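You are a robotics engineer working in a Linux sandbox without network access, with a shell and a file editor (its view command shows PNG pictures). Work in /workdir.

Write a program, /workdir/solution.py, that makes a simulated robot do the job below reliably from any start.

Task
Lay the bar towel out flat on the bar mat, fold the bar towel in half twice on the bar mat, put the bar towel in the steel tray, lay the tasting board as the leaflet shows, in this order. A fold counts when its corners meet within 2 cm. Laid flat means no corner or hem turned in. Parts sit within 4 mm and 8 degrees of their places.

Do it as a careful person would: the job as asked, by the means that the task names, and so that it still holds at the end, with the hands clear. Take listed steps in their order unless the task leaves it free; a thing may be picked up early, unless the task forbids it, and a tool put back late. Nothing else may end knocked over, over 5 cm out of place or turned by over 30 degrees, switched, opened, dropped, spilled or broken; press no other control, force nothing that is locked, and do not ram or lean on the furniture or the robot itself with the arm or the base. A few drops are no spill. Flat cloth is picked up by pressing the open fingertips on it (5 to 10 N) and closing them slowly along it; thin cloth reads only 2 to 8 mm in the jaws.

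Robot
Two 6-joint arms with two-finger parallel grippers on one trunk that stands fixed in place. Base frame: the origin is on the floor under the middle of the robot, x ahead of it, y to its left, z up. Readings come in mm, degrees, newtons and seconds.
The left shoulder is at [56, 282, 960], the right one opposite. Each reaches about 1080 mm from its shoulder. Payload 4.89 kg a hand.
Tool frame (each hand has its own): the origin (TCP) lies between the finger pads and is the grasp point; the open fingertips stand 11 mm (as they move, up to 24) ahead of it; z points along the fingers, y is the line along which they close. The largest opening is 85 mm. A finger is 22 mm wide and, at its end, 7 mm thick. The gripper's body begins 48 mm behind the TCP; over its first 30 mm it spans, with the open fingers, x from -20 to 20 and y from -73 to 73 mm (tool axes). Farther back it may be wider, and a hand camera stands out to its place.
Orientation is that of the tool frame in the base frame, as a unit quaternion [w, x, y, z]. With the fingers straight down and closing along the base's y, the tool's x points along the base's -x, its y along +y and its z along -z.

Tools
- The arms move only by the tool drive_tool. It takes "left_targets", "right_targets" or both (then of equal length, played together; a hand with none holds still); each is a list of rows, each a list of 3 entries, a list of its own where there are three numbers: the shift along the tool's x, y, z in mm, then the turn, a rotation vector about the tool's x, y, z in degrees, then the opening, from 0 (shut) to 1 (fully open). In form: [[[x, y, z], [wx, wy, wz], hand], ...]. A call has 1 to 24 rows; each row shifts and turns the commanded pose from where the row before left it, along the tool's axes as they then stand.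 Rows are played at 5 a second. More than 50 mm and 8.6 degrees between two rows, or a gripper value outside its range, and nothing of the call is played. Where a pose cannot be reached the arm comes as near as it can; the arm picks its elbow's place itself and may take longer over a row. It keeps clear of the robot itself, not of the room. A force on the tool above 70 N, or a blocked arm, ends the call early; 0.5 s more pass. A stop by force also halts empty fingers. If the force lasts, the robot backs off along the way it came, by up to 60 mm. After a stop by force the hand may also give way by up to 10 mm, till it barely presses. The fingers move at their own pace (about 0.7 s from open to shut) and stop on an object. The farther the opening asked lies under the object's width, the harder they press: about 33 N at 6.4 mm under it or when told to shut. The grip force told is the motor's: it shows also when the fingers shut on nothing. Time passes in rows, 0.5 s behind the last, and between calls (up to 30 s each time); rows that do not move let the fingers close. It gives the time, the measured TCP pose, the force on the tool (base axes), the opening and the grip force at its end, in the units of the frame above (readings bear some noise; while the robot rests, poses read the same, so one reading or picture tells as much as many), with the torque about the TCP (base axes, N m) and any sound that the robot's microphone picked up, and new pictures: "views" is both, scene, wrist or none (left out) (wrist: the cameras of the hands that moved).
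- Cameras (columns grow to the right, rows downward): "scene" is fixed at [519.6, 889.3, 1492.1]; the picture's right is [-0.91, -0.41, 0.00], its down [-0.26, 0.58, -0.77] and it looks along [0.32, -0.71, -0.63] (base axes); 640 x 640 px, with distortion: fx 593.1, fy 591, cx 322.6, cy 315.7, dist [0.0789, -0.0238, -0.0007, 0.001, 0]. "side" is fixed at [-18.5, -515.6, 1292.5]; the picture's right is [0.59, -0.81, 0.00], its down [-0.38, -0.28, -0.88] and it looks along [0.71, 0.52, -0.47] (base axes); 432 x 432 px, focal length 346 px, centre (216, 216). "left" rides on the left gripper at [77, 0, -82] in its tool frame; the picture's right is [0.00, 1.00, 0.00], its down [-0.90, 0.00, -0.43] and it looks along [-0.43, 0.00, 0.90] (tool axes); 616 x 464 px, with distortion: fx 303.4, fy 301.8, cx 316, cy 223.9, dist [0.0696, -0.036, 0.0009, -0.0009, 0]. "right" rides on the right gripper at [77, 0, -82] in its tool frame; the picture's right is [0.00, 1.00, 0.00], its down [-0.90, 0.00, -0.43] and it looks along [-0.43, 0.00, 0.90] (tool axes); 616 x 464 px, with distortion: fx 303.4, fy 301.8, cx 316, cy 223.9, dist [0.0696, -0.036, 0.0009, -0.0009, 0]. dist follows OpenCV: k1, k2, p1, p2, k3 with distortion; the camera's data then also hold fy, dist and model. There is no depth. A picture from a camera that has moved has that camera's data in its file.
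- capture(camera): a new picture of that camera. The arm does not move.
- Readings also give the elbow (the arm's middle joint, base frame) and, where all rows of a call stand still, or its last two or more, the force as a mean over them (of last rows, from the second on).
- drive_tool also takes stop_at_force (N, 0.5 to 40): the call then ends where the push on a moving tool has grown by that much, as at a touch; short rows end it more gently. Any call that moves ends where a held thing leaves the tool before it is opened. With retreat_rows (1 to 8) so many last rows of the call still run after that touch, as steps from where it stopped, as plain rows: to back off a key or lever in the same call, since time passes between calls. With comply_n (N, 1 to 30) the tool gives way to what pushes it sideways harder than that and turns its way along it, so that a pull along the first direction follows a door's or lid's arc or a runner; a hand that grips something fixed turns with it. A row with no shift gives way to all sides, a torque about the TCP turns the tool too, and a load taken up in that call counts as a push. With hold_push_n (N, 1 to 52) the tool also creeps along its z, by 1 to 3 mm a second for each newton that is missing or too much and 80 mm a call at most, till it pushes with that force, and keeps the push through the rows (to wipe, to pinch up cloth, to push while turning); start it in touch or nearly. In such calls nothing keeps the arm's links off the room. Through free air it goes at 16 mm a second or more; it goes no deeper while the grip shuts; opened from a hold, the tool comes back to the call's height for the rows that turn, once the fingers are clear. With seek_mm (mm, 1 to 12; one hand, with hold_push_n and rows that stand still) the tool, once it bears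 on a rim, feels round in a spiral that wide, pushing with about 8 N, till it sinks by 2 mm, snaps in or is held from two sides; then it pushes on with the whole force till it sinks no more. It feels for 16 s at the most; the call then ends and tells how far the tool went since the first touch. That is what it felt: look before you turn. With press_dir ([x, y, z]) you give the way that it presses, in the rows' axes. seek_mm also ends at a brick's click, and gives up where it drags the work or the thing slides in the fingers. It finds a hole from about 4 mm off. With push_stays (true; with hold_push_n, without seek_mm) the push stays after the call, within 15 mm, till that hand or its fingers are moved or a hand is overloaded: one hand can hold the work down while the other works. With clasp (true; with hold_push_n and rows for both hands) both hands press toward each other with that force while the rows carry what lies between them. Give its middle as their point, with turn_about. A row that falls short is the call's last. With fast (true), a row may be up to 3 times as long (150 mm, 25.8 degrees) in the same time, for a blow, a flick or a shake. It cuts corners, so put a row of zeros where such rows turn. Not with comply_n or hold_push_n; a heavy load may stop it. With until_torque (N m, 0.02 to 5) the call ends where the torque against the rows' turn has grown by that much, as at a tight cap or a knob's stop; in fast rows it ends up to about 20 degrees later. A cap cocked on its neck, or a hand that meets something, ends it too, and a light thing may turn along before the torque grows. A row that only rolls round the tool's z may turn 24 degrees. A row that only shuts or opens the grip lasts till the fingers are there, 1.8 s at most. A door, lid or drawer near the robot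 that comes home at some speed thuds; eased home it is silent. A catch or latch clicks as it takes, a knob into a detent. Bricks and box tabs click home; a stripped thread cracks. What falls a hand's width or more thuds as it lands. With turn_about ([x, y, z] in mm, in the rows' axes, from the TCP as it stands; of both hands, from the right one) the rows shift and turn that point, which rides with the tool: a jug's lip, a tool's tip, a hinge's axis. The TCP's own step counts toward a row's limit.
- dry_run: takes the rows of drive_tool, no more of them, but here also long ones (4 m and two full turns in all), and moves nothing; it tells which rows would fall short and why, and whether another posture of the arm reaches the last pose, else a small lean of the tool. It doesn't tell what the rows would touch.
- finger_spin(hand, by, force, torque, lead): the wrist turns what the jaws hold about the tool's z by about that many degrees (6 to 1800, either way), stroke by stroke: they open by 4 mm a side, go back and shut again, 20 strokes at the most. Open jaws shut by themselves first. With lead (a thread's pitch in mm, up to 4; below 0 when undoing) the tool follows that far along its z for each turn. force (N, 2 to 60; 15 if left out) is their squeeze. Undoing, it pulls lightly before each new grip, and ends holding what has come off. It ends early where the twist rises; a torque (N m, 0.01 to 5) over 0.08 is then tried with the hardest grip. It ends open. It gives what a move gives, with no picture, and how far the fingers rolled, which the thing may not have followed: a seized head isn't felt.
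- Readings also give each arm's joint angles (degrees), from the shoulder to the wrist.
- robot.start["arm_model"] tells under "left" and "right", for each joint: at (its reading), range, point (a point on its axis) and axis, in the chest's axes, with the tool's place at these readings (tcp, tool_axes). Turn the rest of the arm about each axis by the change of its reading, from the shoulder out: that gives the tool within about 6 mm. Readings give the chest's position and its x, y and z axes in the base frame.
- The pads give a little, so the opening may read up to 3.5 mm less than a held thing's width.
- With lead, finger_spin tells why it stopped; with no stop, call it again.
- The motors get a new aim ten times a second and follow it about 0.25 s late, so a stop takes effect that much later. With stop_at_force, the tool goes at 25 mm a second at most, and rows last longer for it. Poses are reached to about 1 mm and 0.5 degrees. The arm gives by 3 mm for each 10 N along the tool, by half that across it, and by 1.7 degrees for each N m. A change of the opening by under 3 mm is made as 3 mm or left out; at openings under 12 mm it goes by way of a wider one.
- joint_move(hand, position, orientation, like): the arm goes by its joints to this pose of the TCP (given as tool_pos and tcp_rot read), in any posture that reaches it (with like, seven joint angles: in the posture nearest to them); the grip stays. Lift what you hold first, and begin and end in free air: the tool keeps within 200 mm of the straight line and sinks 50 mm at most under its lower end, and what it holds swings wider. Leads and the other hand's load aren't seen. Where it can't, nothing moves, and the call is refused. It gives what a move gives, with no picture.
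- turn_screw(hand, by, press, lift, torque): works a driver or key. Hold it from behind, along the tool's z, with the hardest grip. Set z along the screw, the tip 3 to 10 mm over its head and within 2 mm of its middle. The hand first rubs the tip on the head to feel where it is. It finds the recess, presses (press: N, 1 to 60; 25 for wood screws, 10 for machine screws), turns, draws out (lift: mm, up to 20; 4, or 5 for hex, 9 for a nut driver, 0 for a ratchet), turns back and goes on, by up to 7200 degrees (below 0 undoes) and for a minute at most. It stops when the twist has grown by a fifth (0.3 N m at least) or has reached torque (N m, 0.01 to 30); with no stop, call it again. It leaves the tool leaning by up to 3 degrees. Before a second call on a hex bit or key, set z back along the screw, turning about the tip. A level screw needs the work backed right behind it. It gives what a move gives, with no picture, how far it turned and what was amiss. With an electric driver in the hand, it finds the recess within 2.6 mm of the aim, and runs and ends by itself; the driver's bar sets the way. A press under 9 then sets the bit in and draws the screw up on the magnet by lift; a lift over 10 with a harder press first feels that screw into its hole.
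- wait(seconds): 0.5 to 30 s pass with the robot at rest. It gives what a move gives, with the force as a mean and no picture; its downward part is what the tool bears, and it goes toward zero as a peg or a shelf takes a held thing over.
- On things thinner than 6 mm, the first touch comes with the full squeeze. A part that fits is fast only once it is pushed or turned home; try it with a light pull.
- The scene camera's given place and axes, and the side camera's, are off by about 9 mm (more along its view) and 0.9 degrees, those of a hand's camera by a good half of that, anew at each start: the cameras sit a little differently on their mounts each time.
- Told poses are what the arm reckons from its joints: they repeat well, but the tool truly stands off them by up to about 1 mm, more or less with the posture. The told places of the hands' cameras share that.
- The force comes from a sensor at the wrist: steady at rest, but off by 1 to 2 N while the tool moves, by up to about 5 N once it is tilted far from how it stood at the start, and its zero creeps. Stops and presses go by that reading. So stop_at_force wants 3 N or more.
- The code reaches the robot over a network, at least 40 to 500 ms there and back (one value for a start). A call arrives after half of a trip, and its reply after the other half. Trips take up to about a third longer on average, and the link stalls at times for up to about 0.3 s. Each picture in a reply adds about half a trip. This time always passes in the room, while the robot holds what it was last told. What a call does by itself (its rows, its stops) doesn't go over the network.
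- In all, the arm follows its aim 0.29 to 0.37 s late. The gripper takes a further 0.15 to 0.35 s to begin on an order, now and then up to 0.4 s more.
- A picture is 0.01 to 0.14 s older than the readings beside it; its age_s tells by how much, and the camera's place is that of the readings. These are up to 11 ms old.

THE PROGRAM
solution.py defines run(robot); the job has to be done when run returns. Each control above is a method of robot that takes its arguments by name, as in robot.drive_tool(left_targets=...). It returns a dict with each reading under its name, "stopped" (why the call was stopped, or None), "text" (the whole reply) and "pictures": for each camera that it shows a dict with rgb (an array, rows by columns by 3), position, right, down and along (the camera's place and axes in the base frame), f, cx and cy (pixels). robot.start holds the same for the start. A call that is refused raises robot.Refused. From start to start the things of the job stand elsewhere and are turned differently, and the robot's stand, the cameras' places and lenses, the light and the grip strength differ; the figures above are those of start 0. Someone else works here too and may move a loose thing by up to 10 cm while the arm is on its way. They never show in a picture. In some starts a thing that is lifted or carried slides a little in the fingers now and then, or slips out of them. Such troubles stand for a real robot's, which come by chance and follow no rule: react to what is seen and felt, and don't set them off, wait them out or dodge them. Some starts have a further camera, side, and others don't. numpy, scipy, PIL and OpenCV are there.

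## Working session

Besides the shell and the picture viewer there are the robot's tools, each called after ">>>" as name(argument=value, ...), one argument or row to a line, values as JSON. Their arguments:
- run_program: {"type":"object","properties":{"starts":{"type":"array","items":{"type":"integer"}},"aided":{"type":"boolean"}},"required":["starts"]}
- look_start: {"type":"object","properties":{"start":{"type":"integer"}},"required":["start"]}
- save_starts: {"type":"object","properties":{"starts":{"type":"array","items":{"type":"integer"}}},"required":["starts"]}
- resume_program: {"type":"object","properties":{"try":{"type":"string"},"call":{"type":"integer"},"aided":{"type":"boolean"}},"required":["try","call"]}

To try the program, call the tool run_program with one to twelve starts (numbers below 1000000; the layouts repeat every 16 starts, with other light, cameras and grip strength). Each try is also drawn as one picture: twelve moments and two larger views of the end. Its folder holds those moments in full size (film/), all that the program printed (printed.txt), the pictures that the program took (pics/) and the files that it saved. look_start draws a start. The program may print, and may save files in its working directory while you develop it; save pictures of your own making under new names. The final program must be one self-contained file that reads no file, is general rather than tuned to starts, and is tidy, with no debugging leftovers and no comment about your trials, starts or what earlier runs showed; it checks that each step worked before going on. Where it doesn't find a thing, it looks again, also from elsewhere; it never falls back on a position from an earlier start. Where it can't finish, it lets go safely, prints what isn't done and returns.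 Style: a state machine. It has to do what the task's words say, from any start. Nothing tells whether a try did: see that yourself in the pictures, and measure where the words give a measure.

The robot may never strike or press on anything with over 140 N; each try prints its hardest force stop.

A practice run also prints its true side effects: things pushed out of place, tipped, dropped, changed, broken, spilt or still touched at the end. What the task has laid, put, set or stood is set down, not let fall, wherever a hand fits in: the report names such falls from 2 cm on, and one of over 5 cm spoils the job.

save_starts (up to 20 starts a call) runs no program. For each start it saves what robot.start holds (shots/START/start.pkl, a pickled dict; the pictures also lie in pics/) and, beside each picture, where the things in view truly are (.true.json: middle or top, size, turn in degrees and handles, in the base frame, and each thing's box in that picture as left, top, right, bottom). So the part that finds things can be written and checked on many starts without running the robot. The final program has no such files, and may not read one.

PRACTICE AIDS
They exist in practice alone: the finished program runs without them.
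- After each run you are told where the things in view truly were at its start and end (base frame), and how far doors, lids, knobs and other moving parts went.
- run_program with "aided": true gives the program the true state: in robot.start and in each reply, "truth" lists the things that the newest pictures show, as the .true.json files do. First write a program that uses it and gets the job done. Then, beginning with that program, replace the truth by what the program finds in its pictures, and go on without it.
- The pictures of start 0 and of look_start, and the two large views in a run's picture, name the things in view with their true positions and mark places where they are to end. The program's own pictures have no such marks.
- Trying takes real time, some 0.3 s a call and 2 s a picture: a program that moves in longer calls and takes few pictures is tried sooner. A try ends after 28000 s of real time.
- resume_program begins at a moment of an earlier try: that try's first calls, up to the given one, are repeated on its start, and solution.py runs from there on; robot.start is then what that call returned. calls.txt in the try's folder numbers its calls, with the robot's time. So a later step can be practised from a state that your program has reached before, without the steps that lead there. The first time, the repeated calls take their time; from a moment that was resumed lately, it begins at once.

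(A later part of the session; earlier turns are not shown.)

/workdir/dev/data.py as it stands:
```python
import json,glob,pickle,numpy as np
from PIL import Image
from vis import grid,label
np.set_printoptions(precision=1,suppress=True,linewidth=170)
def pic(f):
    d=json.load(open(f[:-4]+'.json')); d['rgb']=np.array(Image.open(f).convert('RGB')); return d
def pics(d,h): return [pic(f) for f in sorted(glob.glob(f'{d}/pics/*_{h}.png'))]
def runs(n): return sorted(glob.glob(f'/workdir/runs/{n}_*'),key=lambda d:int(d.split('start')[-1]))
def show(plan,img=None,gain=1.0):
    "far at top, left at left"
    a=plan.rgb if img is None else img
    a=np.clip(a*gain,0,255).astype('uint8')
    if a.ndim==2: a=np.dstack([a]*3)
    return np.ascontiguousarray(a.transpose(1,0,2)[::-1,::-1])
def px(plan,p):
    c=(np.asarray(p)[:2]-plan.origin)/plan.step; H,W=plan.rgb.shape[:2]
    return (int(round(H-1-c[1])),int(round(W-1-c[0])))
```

```bash
cd /workdir; cat dev/full.py; ls runs | tail -30; ls runs/066_start176; cat dev/sum.py; ls dev
```

```text
from harness import *
def pairs(spy):
    c=np.array(spy.truth['bar towel']['own_corners'])
    return min((round(max(length((c[0]-c[k])[:2]),length(np.subtract(*[c[j] for j in (1,2,3) if j!=k])[:2]))) for k in (1,2,3)))
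def full(robot,cap=3000,board=True,drops=False,setup=None):
    spy=begin(robot); job=Job(spy); rnd=random.Random(START); cur=[None]; puts=[0]
    def tr(n):
        o=spy.truth.get(n); return o and (o['centre'],o['yaw'],o['tilt'])
    def sn(t):
        if isinstance(t,str):
            if t not in ('hover','lying'): spy.capture(camera='left')
            log('  ',t,tr(cur[0]),'tip',job.arms.tip('left').round(1).tolist()); return
        if t is None: log('   at',spy.n,spy.towel()); return
        tray=t.plan.rgb.shape[0]<600
        if job.state is not State.FLATTEN: pickle.dump((job.state.name,t.outline,spy.truth['bar towel']),open(f'outline{N[0]:02d}.pkl','wb'))
        snap(spy,t,job.state.name if job.state is not State.FLATTEN else '',crop=(725,-375) if tray else (780,-10))
        if job.state is State.FIRST_FOLD: log('SPREAD',pairs(spy))
        elif job.state is not State.FLATTEN: log('SPREAD',spread(spy),spread3(spy))
        if time.time()-T0>cap and job.state is State.FLATTEN: raise Trouble('time')
    main.snapshot=sn
    def hook():
        pickle.dump((job.cloth.mat,job.arms.mounts,job.arms.balance),open('cal.pkl','wb')); log('edge',job.cloth.table_edge)
        w=job.laying; sight=w.sight; put=w.put; arms=job.arms
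        dr={rnd.randrange(1,5),rnd.randrange(6,10)} if drops else set()
        def sight2(part,others):
            cur[0]=f'{part.colour} {part.kind.name}'; v=sight(part,others); log('   true',cur[0],tr(cur[0])); return v
        def put2(part,grip,wary):
            puts[0]+=1
            if time.time()-T0>cap+1500: raise Trouble('time')
            if puts[0] not in dr: return put(part,grip,wary)
            f=rnd.uniform(0,1); tip=arms.tip('left')+(0,0,90); goal=grip.at(vec(w.seat(part.kind,part.colour)[:2],w.table+CLEAR,part.kind.yaw))
            w.move(To(tip),To(tip+f*(goal.tip-tip),gap=60)); w.move(To(gap=85),To(rows=6),look=True); log('DROPPED',round(f,2),tr(cur[0])); w.release(65); return False
        w.sight=sight2; w.put=put2
        if setup: setup(job,spy,rnd)
    try:
        job.step(); hook()
        while job.state is not State.DONE:
            log('STATE',job.state.name,f't{spy.t:.0f} #{spy.n} real{time.time()-T0:.0f}')
            if job.state is State.LEAFLET and not board: break
            job.step()
    except Trouble as e: log('TROUBLE',e)
    except Exception: log(traceback.format_exc())
    job.clear_hands()
    for n in spy.truth:
        if board and ('glass' in n or 'block' in n or 'board' in n or 'tray' in n): log('FINAL',n,tr(n) if 'centre' in spy.truth[n] else spy.truth[n])
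    log('END',spy.t,round(time.time()-T0))
064_start156
064_start157
064_start158
064_start159
064_start160
064_start161
064_start162
064_start163
064_start164
064_start165
064_start166
064_start167
065_start165
066_start168
066_start169
066_start170
066_start171
066_start172
066_start173
066_start174
066_start175
066_start176
066_start177
066_start178
066_start179
067_start169
068_start169
069_start169
070_start169
071_start169
cal.pkl
calls.txt
film
film.png
log.txt
outline10.pkl
outline11.pkl
outline12.pkl
outline13.pkl
pics
printed.txt
solution.py
spy.txt
top00.png
top01.png
top02.png
top03.png
top04.png
top05.png
top06.png
top07.png
top08.png
top09.png
top10.png
top11.png
top12.png
top13.png
top14.png
top15.png
top16.png
top17.png
top18.png
top19.png
top20.png
top21.png
top22.png
import sys,glob,re
run=sys.argv[1]
for d in sorted(glob.glob(f'/workdir/runs/{run}_*'),key=lambda d:int(d.split('start')[-1].split('_')[0])):
    out=[]
    for l in open(d+'/log.txt'):
        l=l.strip()
        if l.startswith('=='):
            m=re.search(r'== (\d+) (\w*) t.*open ([\d.]+) top (\d+)',l)
            if m: out.append(f"{m[1]}:{m[2][:2]}" if m[2] else f"{m[1]}={float(m[3])*100:.0f}")
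        elif ' pair ' in l: out.append('>' if ' 1 o' in l else '<')
        elif 'MISS' in l: out.append('MISS')
        elif 'LOST' in l: out.append('LOST')
        elif l.startswith('REMEDY'): out.append('['+' '.join(l.split()[1:3])+']')
        elif l.startswith('SPREAD'): out.append('('+'/'.join(l.split()[1:])+')')
        elif l.startswith('{'): out.append(l.replace("'",'').replace(' ',''))
        elif l.startswith(('TROUBLE','END','Traceback')): out.append(l.split(' Box')[0])
        elif l.startswith('STATE') and l.split()[1] in ('LEAFLET','FIRST_FOLD'): out.append('FLAT' if 'FIRST' in l else 'STOWED')
        elif l.startswith('!!'): out.append('!')
    print(d.split('start')[-1],' '.join(out))
__pycache__
base.py
batch.py
bdata.py
bsum.py
build.py
closes.py
data.py
ex.py
fake.py
finds.py
fold2.py
folds.py
full.py
harness.py
last.sh
main.py
mont.py
outl.py
pick.py
queue.txt
scoops.py
see.sh
stages.py
sum.py
t_cal.py
t_col.py
t_pair.py
t_plan.py
t_tow.py
vis.py
xlay.py
```

```bash
cd /workdir; for s in 170 171 172 176 177; do echo == $s; grep -h -E "NEAT|SPREAD|spread|STATE|state" runs/066_start$s/printed.txt runs/066_start$s/log.txt 2>/dev/null | cut -c1-200 | head -40; done
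```

```text
== 170
STATE FLATTEN t31 #11 real30
STATE FIRST_FOLD t352 #112 real751
380s #121 NEAT? [697. -19.] 0.1 [247. 166.] 92 257.1 171.2 2.5 o 85.1 84.8
SPREAD 19
STATE SECOND_FOLD t380 #121 real836
420s #134 NEAT? [761. -21.] 0.7 [128. 166.] 97 133.6 171.9 3.6 o 85.1 82.9
SPREAD 26 34
STATE FLATTEN t420 #134 real958
STATE FIRST_FOLD t610 #191 real1597
639s #200 NEAT? [697. -22.] 0.9 [251. 170.] 98 253.9 172.4 4.1 o 85.1 85.1
SPREAD 6
STATE SECOND_FOLD t639 #200 real1711
680s #211 NEAT? [759. -20.] 0.9 [128. 165.] 97 130.1 171.5 3.1 o 82.9 85.1
SPREAD 4 15
STATE STOW t680 #211 real1854
771s #242 NEAT? [ 734. -372.] 0.6 [127. 164.] 100 129.8 169.3 4.1 o 36.0 85.1
SPREAD 13 19
STATE LEAFLET t771 #242 real2120
STATE GLASSES t781 #247 real2130
STATE BLOCKS t907 #297 real2253
== 171
STATE FLATTEN t28 #11 real29
STATE FIRST_FOLD t282 #84 real637
309s #92 NEAT? [701.  -7.] -1.0 [255. 166.] 80 260.8 174.0 15.9 o 85.3 84.7
SPREAD 26
STATE FLATTEN t309 #92 real717
STATE FIRST_FOLD t477 #149 real1251
502s #157 NEAT? [697. -19.] -0.0 [251. 168.] 97 253.9 171.0 5.1 o 85.3 85.3
SPREAD 4
STATE SECOND_FOLD t502 #157 real1334
536s #168 NEAT? [762. -18.] -0.5 [131. 166.] 95 137.0 170.1 2.0 o 85.3 83.0
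SPREAD 11 13
STATE FLATTEN t536 #168 real1470
== 172
STATE FLATTEN t34 #11 real30
STATE FIRST_FOLD t210 #67 real423
246s #76 NEAT? [699. -21.] -0.1 [251. 168.] 98 254.0 170.5 3.6 o 85.1 85.1
SPREAD 3
STATE SECOND_FOLD t246 #76 real487
286s #87 NEAT? [783. -35.] 13.3 [128. 166.] 100 131.3 170.3 1.1 o 85.1 85.1
SPREAD 6 13
STATE FLATTEN t286 #87 real577
STATE FIRST_FOLD t442 #130 real1127
474s #138 NEAT? [698. -19.] 0.2 [251. 168.] 93 255.1 170.6 1.6 o 85.1 85.1
SPREAD 7
STATE SECOND_FOLD t474 #138 real1234
511s #148 NEAT? [760. -17.] -0.5 [129. 163.] 97 131.6 169.2 1.4 o 84.0 85.1
SPREAD 7 13
STATE STOW t511 #148 real1338
640s #177 NEAT? [ 730. -369.] 1.5 [124. 162.] 96 126.9 169.3 2.0 o 35.7 84.7
SPREAD 10 14
STATE LEAFLET t640 #177 real1905
STATE GLASSES t652 #182 real1917
STATE BLOCKS t1014 #290 real2306
== 176
STATE FLATTEN t32 #12 real32
STATE FIRST_FOLD t324 #97 real652
360s #106 NEAT? [698. -22.] 0.0 [252. 167.] 95 259.9 169.0 2.3 o 85.0 84.6
SPREAD 7
STATE SECOND_FOLD t360 #106 real747
393s #116 NEAT? [761. -21.] -2.2 [128. 165.] 97 131.6 169.9 6.8 o 83.1 85.0
SPREAD 13 13
STATE STOW t393 #116 real852
472s #142 NEAT? [ 736. -371.] 2.2 [125. 163.] 89 129.7 172.4 3.7 o 35.9 85.0
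SPREAD 15 18
475s #143 NEAT? [ 739. -368.] 1.8 [128. 168.] 90 130.5 175.4 3.2 o 85.0 85.0
SPREAD 15 18
STATE FLATTEN t475 #143 real1160
== 177
STATE FLATTEN t32 #12 real31
STATE FIRST_FOLD t338 #113 real744
367s #121 NEAT? [699. -18.] 0.1 [255. 167.] 97 260.0 169.4 1.2 o 85.1 85.1
SPREAD 6
STATE FLATTEN t367 #121 real827
STATE FIRST_FOLD t433 #143 real1022
462s #151 NEAT? [698. -17.] 0.4 [255. 167.] 98 257.3 168.7 2.1 o 85.1 84.9
SPREAD 8
STATE SECOND_FOLD t462 #151 real1103
496s #161 NEAT? [763. -17.] -0.9 [126. 166.] 97 129.0 171.8 5.7 o 82.8 85.1
SPREAD 7 13
STATE STOW t496 #161 real1218
573s #186 NEAT? [ 729. -368.] -3.1 [112. 163.] 83 124.5 166.9 3.4 o 36.1 85.1
SPREAD 12 14
576s #187 NEAT? [ 729. -366.] -1.4 [118. 164.] 84 123.5 178.2 1.3 o 85.1 84.9
SPREAD 12 14
STATE FLATTEN t576 #187 real1540
```

```bash
cd /workdir; cat dev/outl.py; cat dev/harness.py; python3 dev/outl.py | tail -150
```

```text
import sys,glob,pickle,numpy as np
sys.path.insert(0,'/workdir/dev'); from main import *
np.set_printoptions(precision=0,suppress=True,linewidth=200)
rows=[]
for f in sorted(glob.glob('/workdir/runs/*/outline*.pkl')):
    st,o,t=pickle.load(open(f,'rb')); c=np.array(t['own_corners'])
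    if st=='FIRST_FOLD': continue
    if length(o.mean(0)-c[:,:2].mean(0))>200: continue
    b,share=fit_box(o); b=facing(b,0); l=b.local(o)
    sp=max(length(a-q) for a in c for q in c)
    left=l[(l[:,1]>b.size[1]/2-30)]; right=l[(l[:,1]<-b.size[1]/2+30)]
    far=l[l[:,0]>b.size[0]/2-30]
    gaps=[np.linalg.norm(o-k,axis=1).min() for k in b.corners()]
    cl=b.local(c[np.argsort(c[:,2])]); 
    rows.append((sp,f"{f[14:26]} {st[:4]} {'T' if o.mean(0)[1]<-250 else 'm'} sp {sp:3.0f} share {share:.2f} size {b.size} Lleft {np.ptp(left[:,0]):.0f} Lright {np.ptp(right[:,0]):.0f} Wfar {np.ptp(far[:,1]):.0f} gaps {np.round(gaps)} top {t['top_z']:.0f} x {cl[:,0]-b.size[0]/2} y {cl[:,1]-b.size[1]/2}"))
for r in sorted(rows): print(r[1])
import sys,os,time,pickle,random,traceback
import numpy as np, cv2
import main
from main import *
from data import show,px,label
from PIL import Image
np.set_printoptions(precision=0,suppress=True,linewidth=200)
LOG=open('log.txt','a'); CALLS=open('spy.txt','a'); T0=time.time()
START=int(os.getcwd().split('start')[-1].split('_')[0])
def log(*a): print(*a,file=LOG,flush=True)
class Spy:
    "logs replies and keeps the newest truth"
    def __init__(s,robot): s._r=robot; s.start=robot.start; s.Refused=robot.Refused; s.truth={}; s.t=0; s.n=0; s.last=robot.start; s._take(robot.start)
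    def _take(s,r):
        if isinstance(r.get('truth'),list):
            for t in r['truth']: s.truth[t['name']]=t
        if 'left_tool_pos' in r: s.last=r
        s.t=r.get('time',s.t)
    def __getattr__(s,k):
        f=getattr(s._r,k)
        def call(**kw):
            r=f(**kw); s.n+=1; s._take(r)
            ex=[l for l in r['text'].split('\n') if l and not l.startswith(('stops so far','hardest press','time','left_','right_','chest','left joints','right joints')) and 'as was asked' not in l]
            if k!='capture': print(s.n,f"{s.t:.1f}",k,*[f"{h[0]} {np.array(r[h+'_tool_pos'])} o{r[h+'_opening']:.1f} g{r[h+'_grip_force']:.0f} f{np.array(r[h+'_ft_force'])}" for h in HANDS],r['stopped'] or '',file=CALLS,flush=True)
            if ex and k!='capture': log(f'   !! {s.n}',' | '.join(ex)[:260])
            return r
        return call
    def towel(s):
        t=s.truth.get('bar towel')
        return '' if not t else ' '.join('(%d %d %d)'%tuple(c) for c in t['own_corners'])+f" open {t['lies_open']} top {t['top_z']:.0f}"
    def note(s,*a):
        r=s.last
        log(f'{s.t:.0f}s #{s.n}',*[round(x,1) if isinstance(x,float) else x for x in a],f"o {r['left_opening']:.1f} {r['right_opening']:.1f}")
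def draw(t,title='',truth=None,gain=1.3,crop=None):
    im=show(t.plan,gain=gain)
    if t.found:
        for c in t.corners:
            cv2.circle(im,px(t.plan,c.point),3,(255,0,255),1); q=px(t.plan,c.tip); label(im,f'{c.clean:.2f}',(q[0]-15,q[1]-6),(255,255,255),0.5)
    if truth:
        for c in truth['own_corners']: cv2.circle(im,px(t.plan,c),2,(255,0,0),-1)
    if crop is not None:
        q=px(t.plan,crop); im=np.ascontiguousarray(im[max(q[1]-200,0):q[1]+200,max(q[0]-240,0):q[0]+240])
    return label(im,title,(3,15),s=0.55)
N=[0]
def snap(spy,t,title,crop=(795,-10)):
    Image.fromarray(draw(t,f'{START} {N[0]} {title}',spy.truth.get('bar towel'),crop=crop)).save(f'top{N[0]:02d}.png'); 
    log(f'== {N[0]} {title} t{spy.t:.0f} #{spy.n} real{time.time()-T0:.0f}',spy.towel()); N[0]+=1
def begin(robot):
    spy=Spy(robot); main.note=spy.note
    return spy
def resumed(robot,cal):
    if 'arm_model' not in robot.start: robot.start['arm_model']=pickle.load(open('/workdir/shots/0/start.pkl','rb'))['arm_model']
    spy=begin(robot); arms=Arms(spy)
    mat,arms.mounts,arms.balance=pickle.load(open(cal,'rb'))
    return spy,arms,mat
def facing(box,angle):
    "the same box, its first side the one nearest to this heading"
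    k=round(wrap(angle-box.angle)/90)
    return Box(box.middle,wrap(box.angle+90*k),box.size[::-1] if k%2 else box.size,box.z)

def variant():
    "pops the first line of the queue"
    L=open('/workdir/dev/queue.txt').read().strip().split('\n')
    open('/workdir/dev/queue.txt','w').write('\n'.join(L[1:] or L[:1])+'\n')
    log('VARIANT',L[0]); return eval('dict('+L[0]+')')
def spread(spy):
    c=np.array(spy.truth['bar towel']['own_corners'])[:,:2]
    return round(max(length(a-b) for a in c for b in c))
def spread3(spy):
    c=np.array(spy.truth['bar towel']['own_corners'])
    return round(max(length(a-b) for a in c for b in c))
def peeker(spy):
    def peek(t=None):
        ims=[]
        for h in HANDS:
            im=Image.fromarray(np.clip(spy.capture(camera=h)['pictures'][h]['rgb']*1.3,0,255).astype(np.uint8)).crop((116,160,516,460))
            ims.append(np.array(im.rotate(90 if h=='left' else -90,expand=True)))
        Image.fromarray(np.hstack(ims)).save(f'peek{spy.n:03d}.png')
        log('peek',spy.towel())
    return peek
def snapper(spy,w):
    def sn(title,tray=False):
        if tray: w.arms.move({'left':To(vec(600,100,1000),hand_axes())})
        t=w.see() if not tray else w.see_closely('right',vec(725,-375))
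        snap(spy,t,title,crop=(735,-10) if not tray else (725,-375))
        if not t.found: return
        box,share=fit_box(t.outline); box=facing(box,0)
        log(box.middle,round(box.angle,1),box.size,round(share,2),np.ptp(box.local(t.outline),axis=0),'SPREAD',spread(spy),spread3(spy)); return box
    return sn
def rel(spy,order=None):
    c=np.array(spy.truth['bar towel']['own_corners'])
    if 'order' not in vars(spy): spy.order=np.argsort(c[:,2])
    c=c[spy.order]; return f"{c[0][:2]} "+' '.join('%d,%d'%tuple(x) for x in (c[1:]-c[0])[:,:2])+f" top {spy.truth['bar towel']['top_z']:.0f}"
def side_look(spy,w,point,hand='left',yaw=-90,up=14,back=95,lean=40):
    "a low view of a point"
    tip=vec(point[:2]-back*toward(yaw),w.mat.z+up)
    w.arms.move({hand:To(tip+(0,0,120),hand_axes(yaw,lean),85)})
    v=w.arms.look({hand:(tip,hand_axes(yaw,lean))})[0]; u=v.project(vec(point[:2],w.mat.z+8)).astype(int)
    Image.fromarray(np.clip(v.rgb*1.3,0,255).astype(np.uint8)).crop((u[0]-150,u[1]-100,u[0]+150,u[1]+100)).rotate(180).resize((600,400),Image.BICUBIC).save(f'peek{spy.n:03d}.png')
    w.arms.move({hand:To(by=(0,0,120))})
064_start167 SECO m sp   7 share 0.93 size [128. 164.] Lleft 128 Lright 129 Wfar 166 gaps [4. 2. 2. 1.] top 762 x [-6. -4. -3. -3.] y [ 0.  0. -3. -4.]
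064_start167 STOW T sp   7 share 1.00 size [124. 164.] Lleft 126 Lright 126 Wfar 165 gaps [3. 2. 3. 0.] top 761 x [-2.  3.  2. -0.] y [-4.  1. -2.  0.]
064_start162 SECO m sp   8 share 0.96 size [127. 164.] Lleft 127 Lright 127 Wfar 164 gaps [4. 3. 2. 1.] top 763 x [-6. -3. -1. -3.] y [-3.  0. -4. -3.]
064_start162 STOW m sp   8 share 0.97 size [129. 164.] Lleft 130 Lright 128 Wfar 166 gaps [3. 2. 3. 1.] top 759 x [-7. -2. -1. -5.] y [-3.  2. -2. -0.]
066_start179 STOW T sp   8 share 0.99 size [129. 164.] Lleft 129 Lright 130 Wfar 166 gaps [5. 3. 4. 1.] top 759 x [-6. -1.  1. -4.] y [ 2.  4. -0. -1.]
066_start168 SECO m sp   9 share 0.99 size [127. 166.] Lleft 128 Lright 127 Wfar 165 gaps [3. 1. 3. 3.] top 760 x [ 2.  3.  2. -1.] y [-2. -0. -3. -2.]
066_start179 SECO m sp  10 share 1.00 size [128. 167.] Lleft 130 Lright 127 Wfar 167 gaps [4. 2. 3. 1.] top 759 x [-2.  2.  3. -1.] y [-0. -0. -2. -4.]
064_start162 STOW m sp  10 share 0.97 size [127. 165.] Lleft 129 Lright 127 Wfar 167 gaps [3. 2. 3. 1.] top 762 x [-9. -4. -3. -1.] y [-5.  2. -0. -2.]
066_start168 STOW T sp  10 share 1.00 size [125. 162.] Lleft 128 Lright 125 Wfar 163 gaps [3. 2. 3. 4.] top 759 x [ 5.  7.  5. -1.] y [ 3.  5. -2.  0.]
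064_start166 SECO m sp  11 share 0.97 size [125. 166.] Lleft 127 Lright 125 Wfar 165 gaps [3. 2. 2. 2.] top 760 x [1. 0. 1. 0.] y [-3. -0. -3. -1.]
064_start156 SECO m sp  12 share 0.97 size [127. 166.] Lleft 129 Lright 125 Wfar 167 gaps [2. 2. 2. 1.] top 761 x [-1. -0.  2. -0.] y [ -4.  -3. -12.  -3.]
066_start175 STOW T sp  12 share 1.00 size [128. 165.] Lleft 131 Lright 129 Wfar 167 gaps [1. 3. 4. 1.] top 759 x [-2.  3. -2.  2.] y [ 2.  3.  1. -1.]
066_start171 SECO m sp  13 share 0.95 size [131. 166.] Lleft 137 Lright 130 Wfar 167 gaps [2. 2. 4. 2.] top 762 x [-8. -0. -7.  2.] y [-4. -5. -3. -3.]
066_start172 SECO m sp  13 share 0.97 size [129. 163.] Lleft 131 Lright 129 Wfar 163 gaps [1. 1. 2. 3.] top 761 x [-2. -6.  1. -5.] y [ 2. -1.  0. -2.]
066_start172 SECO m sp  13 share 1.00 size [128. 166.] Lleft 131 Lright 128 Wfar 168 gaps [1. 3. 3. 0.] top 762 x [-5. -1.  2.  0.] y [-1. -1. -0. -1.]
066_start175 SECO m sp  13 share 0.96 size [129. 165.] Lleft 130 Lright 129 Wfar 166 gaps [2. 2. 3. 2.] top 760 x [-3.  1. -4. -3.] y [ 0.  1. -1. -3.]
064_start163 STOW T sp  13 share 0.95 size [126. 164.] Lleft 129 Lright 127 Wfar 165 gaps [2. 3. 3. 4.] top 761 x [-8. -2.  2. -1.] y [-0.  5. -2.  2.]
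064_start162 STOW T sp  13 share 0.97 size [126. 164.] Lleft 128 Lright 127 Wfar 166 gaps [2. 3. 4. 1.] top 761 x [-11.  -2.  -4.   1.] y [-2.  4.  1. -1.]
066_start176 SECO m sp  13 share 0.97 size [128. 165.] Lleft 131 Lright 128 Wfar 166 gaps [7. 4. 2. 2.] top 768 x [  1.  -5. -10.  -8.] y [-4.  3.  3.  2.]
066_start177 SECO m sp  13 share 0.97 size [126. 166.] Lleft 125 Lright 129 Wfar 168 gaps [6. 3. 0. 3.] top 770 x [-3. -7. -4. -8.] y [ 1. -4. -5.  0.]
066_start172 STOW T sp  14 share 0.96 size [124. 162.] Lleft 127 Lright 125 Wfar 164 gaps [2. 2. 4. 3.] top 761 x [ 6.  3.  3. -3.] y [ 2.  1. -3. -3.]
066_start173 SECO m sp  14 share 1.00 size [127. 164.] Lleft 128 Lright 126 Wfar 165 gaps [3. 2. 2. 2.] top 761 x [ 0.  0. -2. -3.] y [-0. -3. -4. -1.]
064_start159 STOW T sp  14 share 0.95 size [126. 165.] Lleft 126 Lright 129 Wfar 167 gaps [4. 4. 3. 1.] top 763 x [ 3. -8. -6. -6.] y [-6. -2.  5.  2.]
066_start177 STOW T sp  14 share 0.83 size [112. 163.] Lleft 124 Lright 114 Wfar 164 gaps [3. 1. 2. 2.] top 775 x [ 6.  5. -6.  2.] y [ 2.  1.  2. -5.]
066_start177 STOW T sp  14 share 0.84 size [118. 164.] Lleft 123 Lright 119 Wfar 166 gaps [1. 2. 1. 2.] top 775 x [ 5.  4. -7.  1.] y [-3. -4. -2. -9.]
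066_start173 STOW T sp  14 share 0.99 size [125. 164.] Lleft 129 Lright 126 Wfar 166 gaps [1. 3. 4. 4.] top 761 x [ 4.  4.  2. -1.] y [ 4.  2. -3. -0.]
064_start163 STOW m sp  15 share 0.96 size [128. 164.] Lleft 129 Lright 129 Wfar 166 gaps [2. 3. 3. 3.] top 761 x [-8. -5.  1. -1.] y [-6.  3. -4.  1.]
064_start157 SECO m sp  15 share 0.96 size [124. 163.] Lleft 126 Lright 123 Wfar 162 gaps [4. 2. 2. 2.] top 767 x [-12.   3. -12.  -2.] y [ 0. -0. -1. -5.]
066_start170 SECO m sp  15 share 0.97 size [128. 165.] Lleft 129 Lright 128 Wfar 166 gaps [3. 1. 2. 1.] top 760 x [-2.  0.  1. -3.] y [-2. -3. -3. -4.]
064_start159 STOW m sp  16 share 0.93 size [129. 165.] Lleft 131 Lright 128 Wfar 169 gaps [7. 3. 4. 1.] top 765 x [  1. -14. -11. -10.] y [-6. -4.  3.  2.]
064_start163 SECO m sp  17 share 0.96 size [128. 163.] Lleft 130 Lright 127 Wfar 163 gaps [3. 3. 3. 4.] top 764 x [-6. -7. -1.  0.] y [ 5.  4. -0. -3.]
064_start165 STOW m sp  17 share 0.95 size [129. 161.] Lleft 131 Lright 128 Wfar 164 gaps [0. 5. 3. 1.] top 768 x [ -6. -10. -14.   3.] y [0. 7. 3. 4.]
066_start176 STOW T sp  18 share 0.89 size [125. 163.] Lleft 130 Lright 127 Wfar 169 gaps [4. 1. 3. 4.] top 762 x [ 7.  5.  3. -8.] y [ 4.  4. -8. -1.]
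066_start176 STOW T sp  18 share 0.90 size [128. 168.] Lleft 128 Lright 130 Wfar 175 gaps [3. 5. 0. 6.] top 762 x [  2.  -0.  -2. -13.] y [ -1.  -1. -13.  -6.]
064_start159 STOW m sp  18 share 0.91 size [131. 165.] Lleft 133 Lright 129 Wfar 170 gaps [8. 4. 4. 3.] top 764 x [  1. -15. -10. -12.] y [-5. -0.  2.  3.]
064_start156 STOW m sp  18 share 0.97 size [129. 164.] Lleft 131 Lright 129 Wfar 168 gaps [4. 1. 2. 3.] top 765 x [ -5.   2. -12. -13.] y [ -5.  -3. -11.  -4.]
064_start165 STOW m sp  18 share 0.96 size [128. 162.] Lleft 131 Lright 128 Wfar 166 gaps [1. 3. 2. 2.] top 769 x [ -7. -12. -14.   4.] y [3. 7. 3. 4.]
064_start165 SECO m sp  18 share 0.94 size [127. 164.] Lleft 133 Lright 126 Wfar 165 gaps [1. 1. 1. 3.] top 769 x [-11. -12. -10.   5.] y [3. 4. 2. 0.]
064_start159 SECO m sp  18 share 0.93 size [126. 163.] Lleft 130 Lright 125 Wfar 163 gaps [6. 1. 1. 4.] top 766 x [  1. -17. -14.  -8.] y [-4. -0.  2. -3.]
066_start178 STOW T sp  19 share 0.95 size [127. 162.] Lleft 130 Lright 127 Wfar 163 gaps [0. 4. 5. 1.] top 762 x [-3.  7.  5. -3.] y [1. 1. 1. 1.]
066_start170 STOW T sp  19 share 1.00 size [127. 164.] Lleft 126 Lright 129 Wfar 164 gaps [4. 2. 3. 2.] top 761 x [ 4.  5. -3. -7.] y [ 1.  0. -1. -4.]
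064_start166 STOW m sp  20 share 0.92 size [132. 167.] Lleft 131 Lright 136 Wfar 171 gaps [1. 5. 0. 7.] top 767 x [ -5.   1. -16. -17.] y [-1.  2. -6. -5.]
066_start178 SECO m sp  22 share 0.96 size [128. 165.] Lleft 130 Lright 127 Wfar 165 gaps [1. 2. 3. 3.] top 765 x [-3.  6.  2. -5.] y [-2. -1. -1. -3.]
064_start166 STOW T sp  23 share 0.91 size [128. 166.] Lleft 132 Lright 131 Wfar 169 gaps [2. 4. 1. 8.] top 765 x [  8.  -6. -13. -14.] y [ 3. -2. -5. -3.]
064_start156 STOW m sp  24 share 0.94 size [135. 163.] Lleft 136 Lright 134 Wfar 169 gaps [4. 2. 2. 6.] top 765 x [ -9.   0. -18. -21.] y [ -5.   1. -10.  -2.]
064_start156 STOW T sp  25 share 0.92 size [134. 163.] Lleft 132 Lright 137 Wfar 165 gaps [5. 5. 2. 5.] top 767 x [-21.   0. -20. -22.] y [ 0.  4. -8. -3.]
064_start163 STOW m sp  25 share 0.92 size [128. 165.] Lleft 133 Lright 128 Wfar 166 gaps [5. 3. 3. 4.] top 769 x [-12.  -8.  -0.  -3.] y [-4.  1. -6. -2.]
066_start170 SECO m sp  34 share 0.97 size [128. 166.] Lleft 131 Lright 130 Wfar 166 gaps [4. 1. 1. 1.] top 767 x [-18.  -2.  -3.  -7.] y [  2.   0.  -3. -21.]
064_start157 STOW T sp  36 share 0.73 size [123. 168.] Lleft 130 Lright 120 Wfar 167 gaps [6. 5. 5. 7.] top 769 x [ 12. -23.  -3. -17.] y [-13.  -3.  -1.   1.]
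064_start157 STOW T sp  36 share 0.79 size [119. 165.] Lleft 120 Lright 128 Wfar 165 gaps [11.  4.  3.  7.] top 769 x [ 11. -24.  -4. -18.] y [-6.  1.  4.  5.]
064_start165 STOW T sp  39 share 0.88 size [128. 161.] Lleft 132 Lright 141 Wfar 163 gaps [1. 5. 5. 2.] top 776 x [-30.   1.   9. -12.] y [2. 7. 3. 5.]
064_start165 STOW T sp  39 share 0.89 size [127. 167.] Lleft 131 Lright 126 Wfar 175 gaps [2. 7. 7. 0.] top 776 x [-33.  -1.   6. -14.] y [-3.  1. -3. -0.]
```

```bash
cd /workdir; sed -n 44,56p runs/066_start172/spy.txt | cut -c1-260; grep -n -E "#(4[0-9]|5[0-9]) |!! (4[0-9]|5[0-9]) " runs/066_start172/log.txt | cut -c1-260; echo; sed -n 193,205p runs/066_start174/spy.txt | cut -c1-260; grep -n -E "#(19[0-9]|20[0-9]) |!! (19[0-9]|20[0-9]) " runs/066_start174/log.txt | cut -c1-260
```

```text
44 141.5 drive_tool l [634. 112. 788.] o8.0 g27 f[ 1. -2.  0.] r [ 634. -172.  790.] o1.9 g31 f[ 0.  0. -0.] 
45 142.9 drive_tool l [643. 112. 773.] o8.0 g27 f[-0. -2.  1.] r [ 641. -172.  775.] o1.9 g31 f[-2.  1.  4.] 
46 145.1 drive_tool l [631. 112. 772.] o30.4 g0 f[ 1. -0.  0.] r [ 630. -172.  773.] o30.0 g0 f[ 0. -1. -0.] 
47 146.9 drive_tool l [631. 113. 872.] o30.4 g0 f[ 0. -1. -1.] r [ 629. -172.  874.] o30.0 g0 f[-0. -1. -1.] 
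48 150.4 drive_tool l [ 720.  130. 1137.] o85.1 g0 f[-0. -0. -0.] r [ 719. -150. 1137.] o85.1 g0 f[ 0. -1. -1.] 
49 155.3 drive_tool l [838. 113. 772.] o0.0 g22 f[ 0. -0.  1.] r [ 841. -197.  772.] o0.0 g25 f[-0. -1.  0.] 
50 158.9 drive_tool l [903. 118. 770.] o0.0 g22 f[ 1. -1.  2.] r [ 906. -201.  768.] o0.0 g25 f[-0. -1.  0.] stopped in row 13 (right hand): the force on the tool passed its limit at 70 N (the readings are from after the stop); the commanded pose is now the me
51 160.9 drive_tool l [903. 118. 870.] o0.0 g23 f[ 0. -1.  0.] r [ 906. -201.  868.] o0.0 g25 f[-0. -0. -0.] 
52 164.5 drive_tool l [ 720.  129. 1137.] o85.1 g0 f[ 0. -0. -0.] r [ 720. -150. 1138.] o85.1 g0 f[-0. -0. -1.] 
53 169.0 drive_tool l [880. 106. 847.] o43.3 g0 f[ 0. -0. -0.] r [ 867. -184.  847.] o43.3 g0 f[ 0. -1. -0.] 
54 170.7 drive_tool l [879. 107. 774.] o43.3 g0 f[ 0. -1.  0.] r [ 866. -185.  774.] o43.3 g0 f[ 0. -0.  0.] 
55 173.7 drive_tool l [879. 107. 770.] o11.0 g2 f[ 0. -0.  5.] r [ 866. -185.  770.] o11.0 g2 f[-2. -1.  7.] 
56 176.4 drive_tool l [879. 106. 770.] o2.3 g25 f[-1. -1.  4.] r [ 866. -184.  770.] o2.3 g27 f[-0. -0.  4.] 
17:126s #40 grip 20.2 30.8 o 9.5 1.9
18:136s #43 taut 219.6 284.3 o 8.0 1.9
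19:== 3  t150 #48 real333 (843 125 745) (608 127 745) (618 -188 773) (845 -207 745) open 0.89 top 773
20:   !! 50 stopped in row 13 (right hand): the force on the tool passed its limit at 70 N (the readings are from after the stop); the commanded pose is now the measured one
21:== 4  t164 #52 real349 (908 129 745) (654 138 749) (651 -187 768) (896 -208 745) open 0.99 top 768
22:164s #52 flat? 0.9 [ 0.  2. 15.  2.] [256. 336.] -10.8 0.0 o 85.1 85.1
23:164s #52 edges 2.3 2.2 1.6 1.6 stalls 0 o 85.1 85.1
24:169s #53 pair [879. 105.] [ 867. -183.] 1 o 43.3 43.3
25:176s #56 grip 24.9 26.6 o 2.3 2.3
26:181s #58 taut 289.0 294.1 o 2.3 2.3

193 612.3 drive_tool l [636. 117. 789.] o2.3 g41 f[-0. -0.  0.] r [ 637. -179.  790.] o2.3 g41 f[ 0. -0. -1.] 
194 613.5 drive_tool l [645. 117. 773.] o2.3 g41 f[-0. -1.  0.] r [ 644. -178.  773.] o2.3 g40 f[-0.  0. -0.] 
195 615.5 drive_tool l [633. 117. 772.] o29.6 g0 f[ 0. -1. -0.] r [ 632. -179.  774.] o30.4 g0 f[ 0. -0. -0.] 
196 617.1 drive_tool l [632. 117. 873.] o29.6 g0 f[-0. -1.  0.] r [ 632. -179.  874.] o30.4 g0 f[-1.  0. -1.] 
197 620.2 drive_tool l [ 722.  129. 1138.] o85.3 g0 f[-0. -0. -0.] r [ 721. -151. 1138.] o85.3 g0 f[-1.  0. -1.] 
198 624.5 drive_tool l [841. 136. 772.] o0.0 g33 f[-0. -1.  0.] r [ 845. -180.  773.] o0.0 g33 f[-1. -0.  0.] 
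199 627.8 drive_tool l [907. 141. 770.] o0.0 g33 f[ 0. -0.  1.] r [ 910. -183.  769.] o0.0 g32 f[ 0. -1.  1.] stopped in row 13 (right hand): the force on the tool passed its limit at 70 N (the readings are from after the stop); the commanded pose is now the m
200 629.4 drive_tool l [906. 140. 869.] o0.0 g33 f[-0. -0. -0.] r [ 910. -183.  868.] o0.0 g32 f[-1. -0. -2.] 
201 632.7 drive_tool l [ 721.  131. 1138.] o85.3 g0 f[ 0. -0.  0.] r [ 723. -150. 1138.] o84.8 g0 f[-0.  0. -0.] 
202 636.2 drive_tool l [ 672. -164.  848.] o43.7 g0 f[ 0. -0.  1.] r [ 883. -160.  848.] o43.3 g0 f[-0. -0. -0.] 
203 637.6 drive_tool l [ 671. -164.  774.] o43.7 g0 f[ 0. -1.  0.] r [ 883. -161.  773.] o43.3 g0 f[-0.  0. -0.] 
204 643.4 drive_tool l [ 672. -164.  770.] o12.8 g0 f[2. 0. 6.] r [ 883. -160.  771.] o12.8 g2 f[-0.  2.  6.] 
205 646.2 drive_tool l [ 672. -164.  770.] o2.3 g25 f[ 2. -1.  4.] r [ 883. -160.  771.] o2.3 g41 f[-1.  1.  4.] 
95:602s #190 grip 40.4 40.2 o 2.3 2.3
96:607s #192 taut 289.1 297.2 o 2.3 2.3
97:== 22  t620 #197 real1653 (844 143 745) (625 122 753) (616 -192 745) (843 -191 752) open 0.84 top 776
98:620s #197 flat? 0.7 [1. 1. 1. 4.] [204. 333.] -4.7 0.0 o 85.3 85.3
99:   !! 199 stopped in row 13 (right hand): the force on the tool passed its limit at 70 N (the readings are from after the stop); the commanded pose is now the measured one
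100:== 23  t633 #201 real1684 (903 147 745) (662 127 753) (646 -191 745) (901 -191 746) open 1.0 top 753
101:633s #201 flat? 1.0 [ 2. 15.  3.  2.] [254. 336.] -10.8 0.0 o 85.3 84.8
102:633s #201 edges 2.3 2.1 1.8 2.0 stalls 5 o 85.3 84.8
103:636s #202 pair [ 673. -163.] [ 881. -160.] -1 o 43.7 43.3
104:646s #205 grip 24.9 40.8 o 2.3 2.3
105:652s #207 taut 207.8 209.8 o 2.3 2.3
```

```bash
cd /workdir; sed -n '/STATE LEAFLET/,$p' runs/066_start173/log.txt | cut -c1-170 | grep -v "found\|  hover\|   true" | sed -n 45,130p
```

```text
558s #190 gripped True o 44.9 85.2
562s #191 in hand [0.1, 0.4] 90 o 44.9 85.2
562s #191 board [705.1, 370.5, 739.8, -0.0] 90 o 44.9 85.2
567s #194 down -0.6 [-0.  0.  3.] o 44.9 85.2
   put ([669.0, 469.0, 778.0], -90.0, 0) tip [668.6, 468.0, 857.1]
575s #198 TAKE red name block o 85.2 85.2
579s #199 close red [791. 241. 740. -20.] 92 o 85.2 85.2
588s #202 gripped True o 44.9 85.2
592s #203 in hand [2.0, 1.1] 91 o 44.9 85.2
592s #203 board [705.0, 370.5, 739.8, -0.1] 93 o 44.9 85.2
597s #206 down 9.2 [-0.  0.  4.] o 44.9 85.2
   !! 207 the left tool went since the first touch: [-1.9, 0.3, -8.2] | stopped in row 10 (left hand): it sank and bears again, or is held from two sides; the commanded p
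602s #207 sought 0.9 [-1.  1.  2.] o 44.9 85.2
   put ([669.0, 403.0, 778.0], -90.0, 0) tip [668.6, 403.2, 859.6]
609s #211 TAKE blue name block o 84.7 85.2
613s #212 close blue [806. 337. 740.   4.] 86 o 84.7 85.2
622s #215 gripped True o 44.9 85.2
626s #216 in hand [0.1, 0.6] 94 o 44.9 85.2
626s #216 board [705.7, 370.0, 739.8, -0.3] 97 o 44.9 85.2
632s #219 down -0.9 [-1.  0.  3.] o 44.9 85.2
   put ([669.0, 271.0, 778.0], -90.0, 0) tip [669.1, 270.8, 856.6]
662s #231 TAKE black name block o 85.2 85.2
666s #232 close black [944. 445. 740. -11.] 60 o 85.2 85.2
676s #235 gripped True o 45.1 85.2
680s #236 in hand [0.6, 1.3] 68 o 45.1 85.2
680s #236 board [705.3, 370.4, 739.8, -0.2] 90 o 45.1 85.2
686s #239 down 7.3 [-1.  0.  3.] o 45.1 85.2
   !! 240 the left tool went since the first touch: [-1.7, -1.4, -8.1] | stopped in row 10 (left hand): it sank and bears again, or is held from two sides; the commanded 
690s #240 sought -0.8 [-1.  1.  2.] o 45.1 85.2
   put ([668.0, 336.0, 778.0], -90.0, 0) tip [667.8, 336.1, 858.1]
697s #244 check name block yellow 26 20 o 85.2 85.2
697s #244 check name block red 55 46 o 85.2 85.2
697s #244 check name block black 78 65 o 85.2 85.2
697s #244 check name block blue 88 69 o 85.2 85.2
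STATE BLOCKS t697 #244 real1524
710s #250 TAKE yellow name block o 85.2 85.2
712s #251 close yellow [670. 468. 762.   5.] 33 o 85.2 85.2
714s #252 board [705.0, 369.7, 739.8, -0.0] 79 o 85.2 85.2
727s #258 TAKE yellow name block o 85.2 85.2
729s #259 close yellow [682. 464. 740.  -1.] 48 o 85.2 85.2
730s #260 board [705.1, 369.7, 739.8, -0.0] 78 o 85.2 85.2
743s #266 TAKE yellow name block o 85.2 85.2
745s #267 close yellow [674. 467. 756.  -1.] 32 o 85.2 85.2
747s #268 board [705.1, 369.7, 739.8, 0.0] 79 o 85.2 85.2
760s #274 TAKE yellow name block o 85.2 85.2
762s #275 close yellow [673. 467. 756.   2.] 42 o 85.2 85.2
764s #276 board [705.3, 369.7, 739.8, 0.0] 80 o 85.2 85.2
776s #282 TAKE yellow name block o 85.2 85.2
779s #283 close yellow [674. 467. 754.   0.] 44 o 85.2 85.2
781s #284 board [705.1, 369.7, 739.8, -0.0] 78 o 85.2 85.2
793s #290 TAKE yellow name block o 85.2 85.2
796s #291 close yellow [674. 467. 756.  -0.] 41 o 85.2 85.2
797s #292 board [705.0, 369.9, 739.8, -0.1] 78 o 85.2 85.2
810s #298 TAKE yellow name block o 85.2 85.2
812s #299 close yellow [682. 464. 740.  -1.] 45 o 85.2 85.2
814s #300 board [705.0, 369.6, 739.8, -0.1] 78 o 85.2 85.2
TROUBLE the yellow name block could not be seated
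FINAL towel tray {'name': 'towel tray', 'top': [725.0, -375.0, 744.0], 'size': [234.0, 184.0], 'yaw': -90.0}
FINAL yellow taster glass ([724.0, 470.0, 786.0], -56.0, 0)
FINAL yellow name block ([669.0, 469.0, 778.0], -90.0, 0)
FINAL red taster glass ([723.0, 402.0, 786.0], -6.0, 0)
FINAL red name block ([669.0, 403.0, 778.0], -90.0, 0)
FINAL black taster glass ([724.0, 337.0, 786.0], -39.0, 0)
FINAL black name block ([668.0, 336.0, 778.0], -90.0, 0)
FINAL blue taster glass ([723.0, 272.0, 786.0], -25.0, 0)
FINAL blue name block ([669.0, 271.0, 778.0], -91.0, 0)
FINAL steel tray ([725.0, -375.0, 751.0], -90.0, 0)
FINAL tasting board ([705.0, 370.0, 755.0], -90.0, 0)
END 829.9 1739
```

```bash
cd /workdir; grep -h -o "passed its limit at [0-9]* N" runs/*/log.txt | sort | uniq -c; grep -H "passed its limit" runs/0[4-7]*/log.txt | cut -c1-150; cat runs/066_start172/printed.txt | head; ls runs/066_start173 | head -30; tail -5 runs/066_start173/calls.txt; sed -n 48,52p runs/066_start172/calls.txt | cut -c1-400
```

```text
      5 passed its limit at 70 N
      1 passed its limit at 76 N
      1 passed its limit at 77 N
      1 passed its limit at 78 N
      1 passed its limit at 79 N
      1 passed its limit at 83 N
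      1 passed its limit at 84 N
runs/045_start130/log.txt:   !! 132 stopped in row 7 (right hand): the force on the tool passed its limit at 84 N (the readings are from after the sto
runs/045_start130/log.txt:   !! 133 stopped in row 6 (right hand): the force on the tool passed its limit at 83 N (the readings are from after the sto
runs/045_start131/log.txt:   !! 227 stopped in row 8 (right hand): the force on the tool passed its limit at 79 N (the readings are from after the sto
runs/062_start152/log.txt:   !! 11 stopped in row 12 (right hand): the force on the tool passed its limit at 77 N (the readings are from after the sto
runs/066_start172/log.txt:   !! 50 stopped in row 13 (right hand): the force on the tool passed its limit at 70 N (the readings are from after the sto
runs/066_start174/log.txt:   !! 199 stopped in row 13 (right hand): the force on the tool passed its limit at 70 N (the readings are from after the st
cal.pkl
calls.txt
film
film.png
log.txt
outline07.pkl
outline08.pkl
outline09.pkl
pics
printed.txt
solution.py
spy.txt
top00.png
top01.png
top02.png
top03.png
top04.png
top05.png
top06.png
top07.png
top08.png
top09.png
304 822.7 s drive_tool
305 825.0 s drive_tool
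306 827.1 s drive_tool
307 828.8 s drive_tool
308 829.9 s drive_tool
48 150.4 s drive_tool
49 155.3 s drive_tool
50 158.9 s drive_tool
51 160.9 s drive_tool
52 164.5 s drive_tool
```

```bash
cd /workdir; ls runs/066_start173/pics | sed -n 1,400p | grep -E "_left.png" | tr '\n' ' '
```

```text
000_left.png 001_left.png 002_left.png 003_left.png 005_left.png 017_left.png 033_left.png 053_left.png 067_left.png 086_left.png 103_left.png 108_left.png 118_left.png 131_left.png 163_left.png 164_left.png 165_left.png 166_left.png 167_left.png 168_left.png 169_left.png 171_left.png 172_left.png 173_left.png 174_left.png 179_left.png 184_left.png 185_left.png 186_left.png 187_left.png 192_left.png 198_left.png 199_left.png 200_left.png 201_left.png 205_left.png 211_left.png 212_left.png 213_left.png 214_left.png 218_left.png 224_left.png 225_left.png 226_left.png 227_left.png 228_left.png 229_left.png 233_left.png 239_left.png 240_left.png 241_left.png 242_left.png 246_left.png 253_left.png 254_left.png 255_left.png 256_left.png 260_left.png 266_left.png 267_left.png 268_left.png 269_left.png 270_left.png 271_left.png 272_left.png 273_left.png 274_left.png 275_left.png 277_left.png 278_left.png 282_left.png 288_left.png 289_left.png 291_left.png 292_left.png 293_left.png 294_left.png 295_left.png 296_left.png 297_left.png 298_left.png 299_left.png 300_left.png 301_left.png 302_left.png 303_left.png 304_left.png 305_left.png 306_left.png 307_left.png 308_left.png 309_left.png 311_left.png 312_left.png 313_left.png 314_left.png 315_left.png 316_left.png 317_left.png 318_left.png 319_left.png 320_left.png 321_left.png 322_left.png 323_left.png 324_left.png 325_left.png 326_left.png 327_left.png 328_left.png 329_left.png 331_left.png 332_left.png 333_left.png 334_left.png 335_left.png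 336_left.png 337_left.png 338_left.png 339_left.png 340_left.png 341_left.png 342_left.png 343_left.png 344_left.png 345_left.png 346_left.png 347_left.png 348_left.png 349_left.png 350_left.png 351_left.png 353_left.png 354_left.png 355_left.png 356_left.png 
```

```bash
cd /workdir; python3 dev/mont.py -c 3 -s 0.8 runs/066_start173/pics/{288,289,291,292,293,294}_left.png; cat dev/mont.py | head -20
```

```text
import sys,os
from PIL import Image,ImageDraw
def mont(files,out,cols=3,scale=1.0,crop=None):
    ims=[]
    for f in files:
        im=Image.open(f).convert('RGB')
        if crop: im=im.crop(crop)
        if scale!=1: im=im.resize((int(im.width*scale),int(im.height*scale)),Image.LANCZOS)
        ImageDraw.Draw(im).text((3,3),'/'.join(f.split('/')[-3::2]),fill=(255,255,0)); ims.append(im)
    w=max(i.width for i in ims); h=max(i.height for i in ims); rows=-(-len(ims)//cols)
    M=Image.new('RGB',(w*min(cols,len(ims)),h*rows))
    for k,i in enumerate(ims): M.paste(i,((k%cols)*w,(k//cols)*h))
    M.save(out)
if __name__=='__main__':
    a=sys.argv[1:]; o={}
    while a[0].startswith('-'):
        k=a.pop(0); v=a.pop(0)
        if k=='-c': o['cols']=int(v)
        if k=='-s': o['scale']=float(v)
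        if k=='-r': o['crop']=tuple(map(int,v.split(',')))
```

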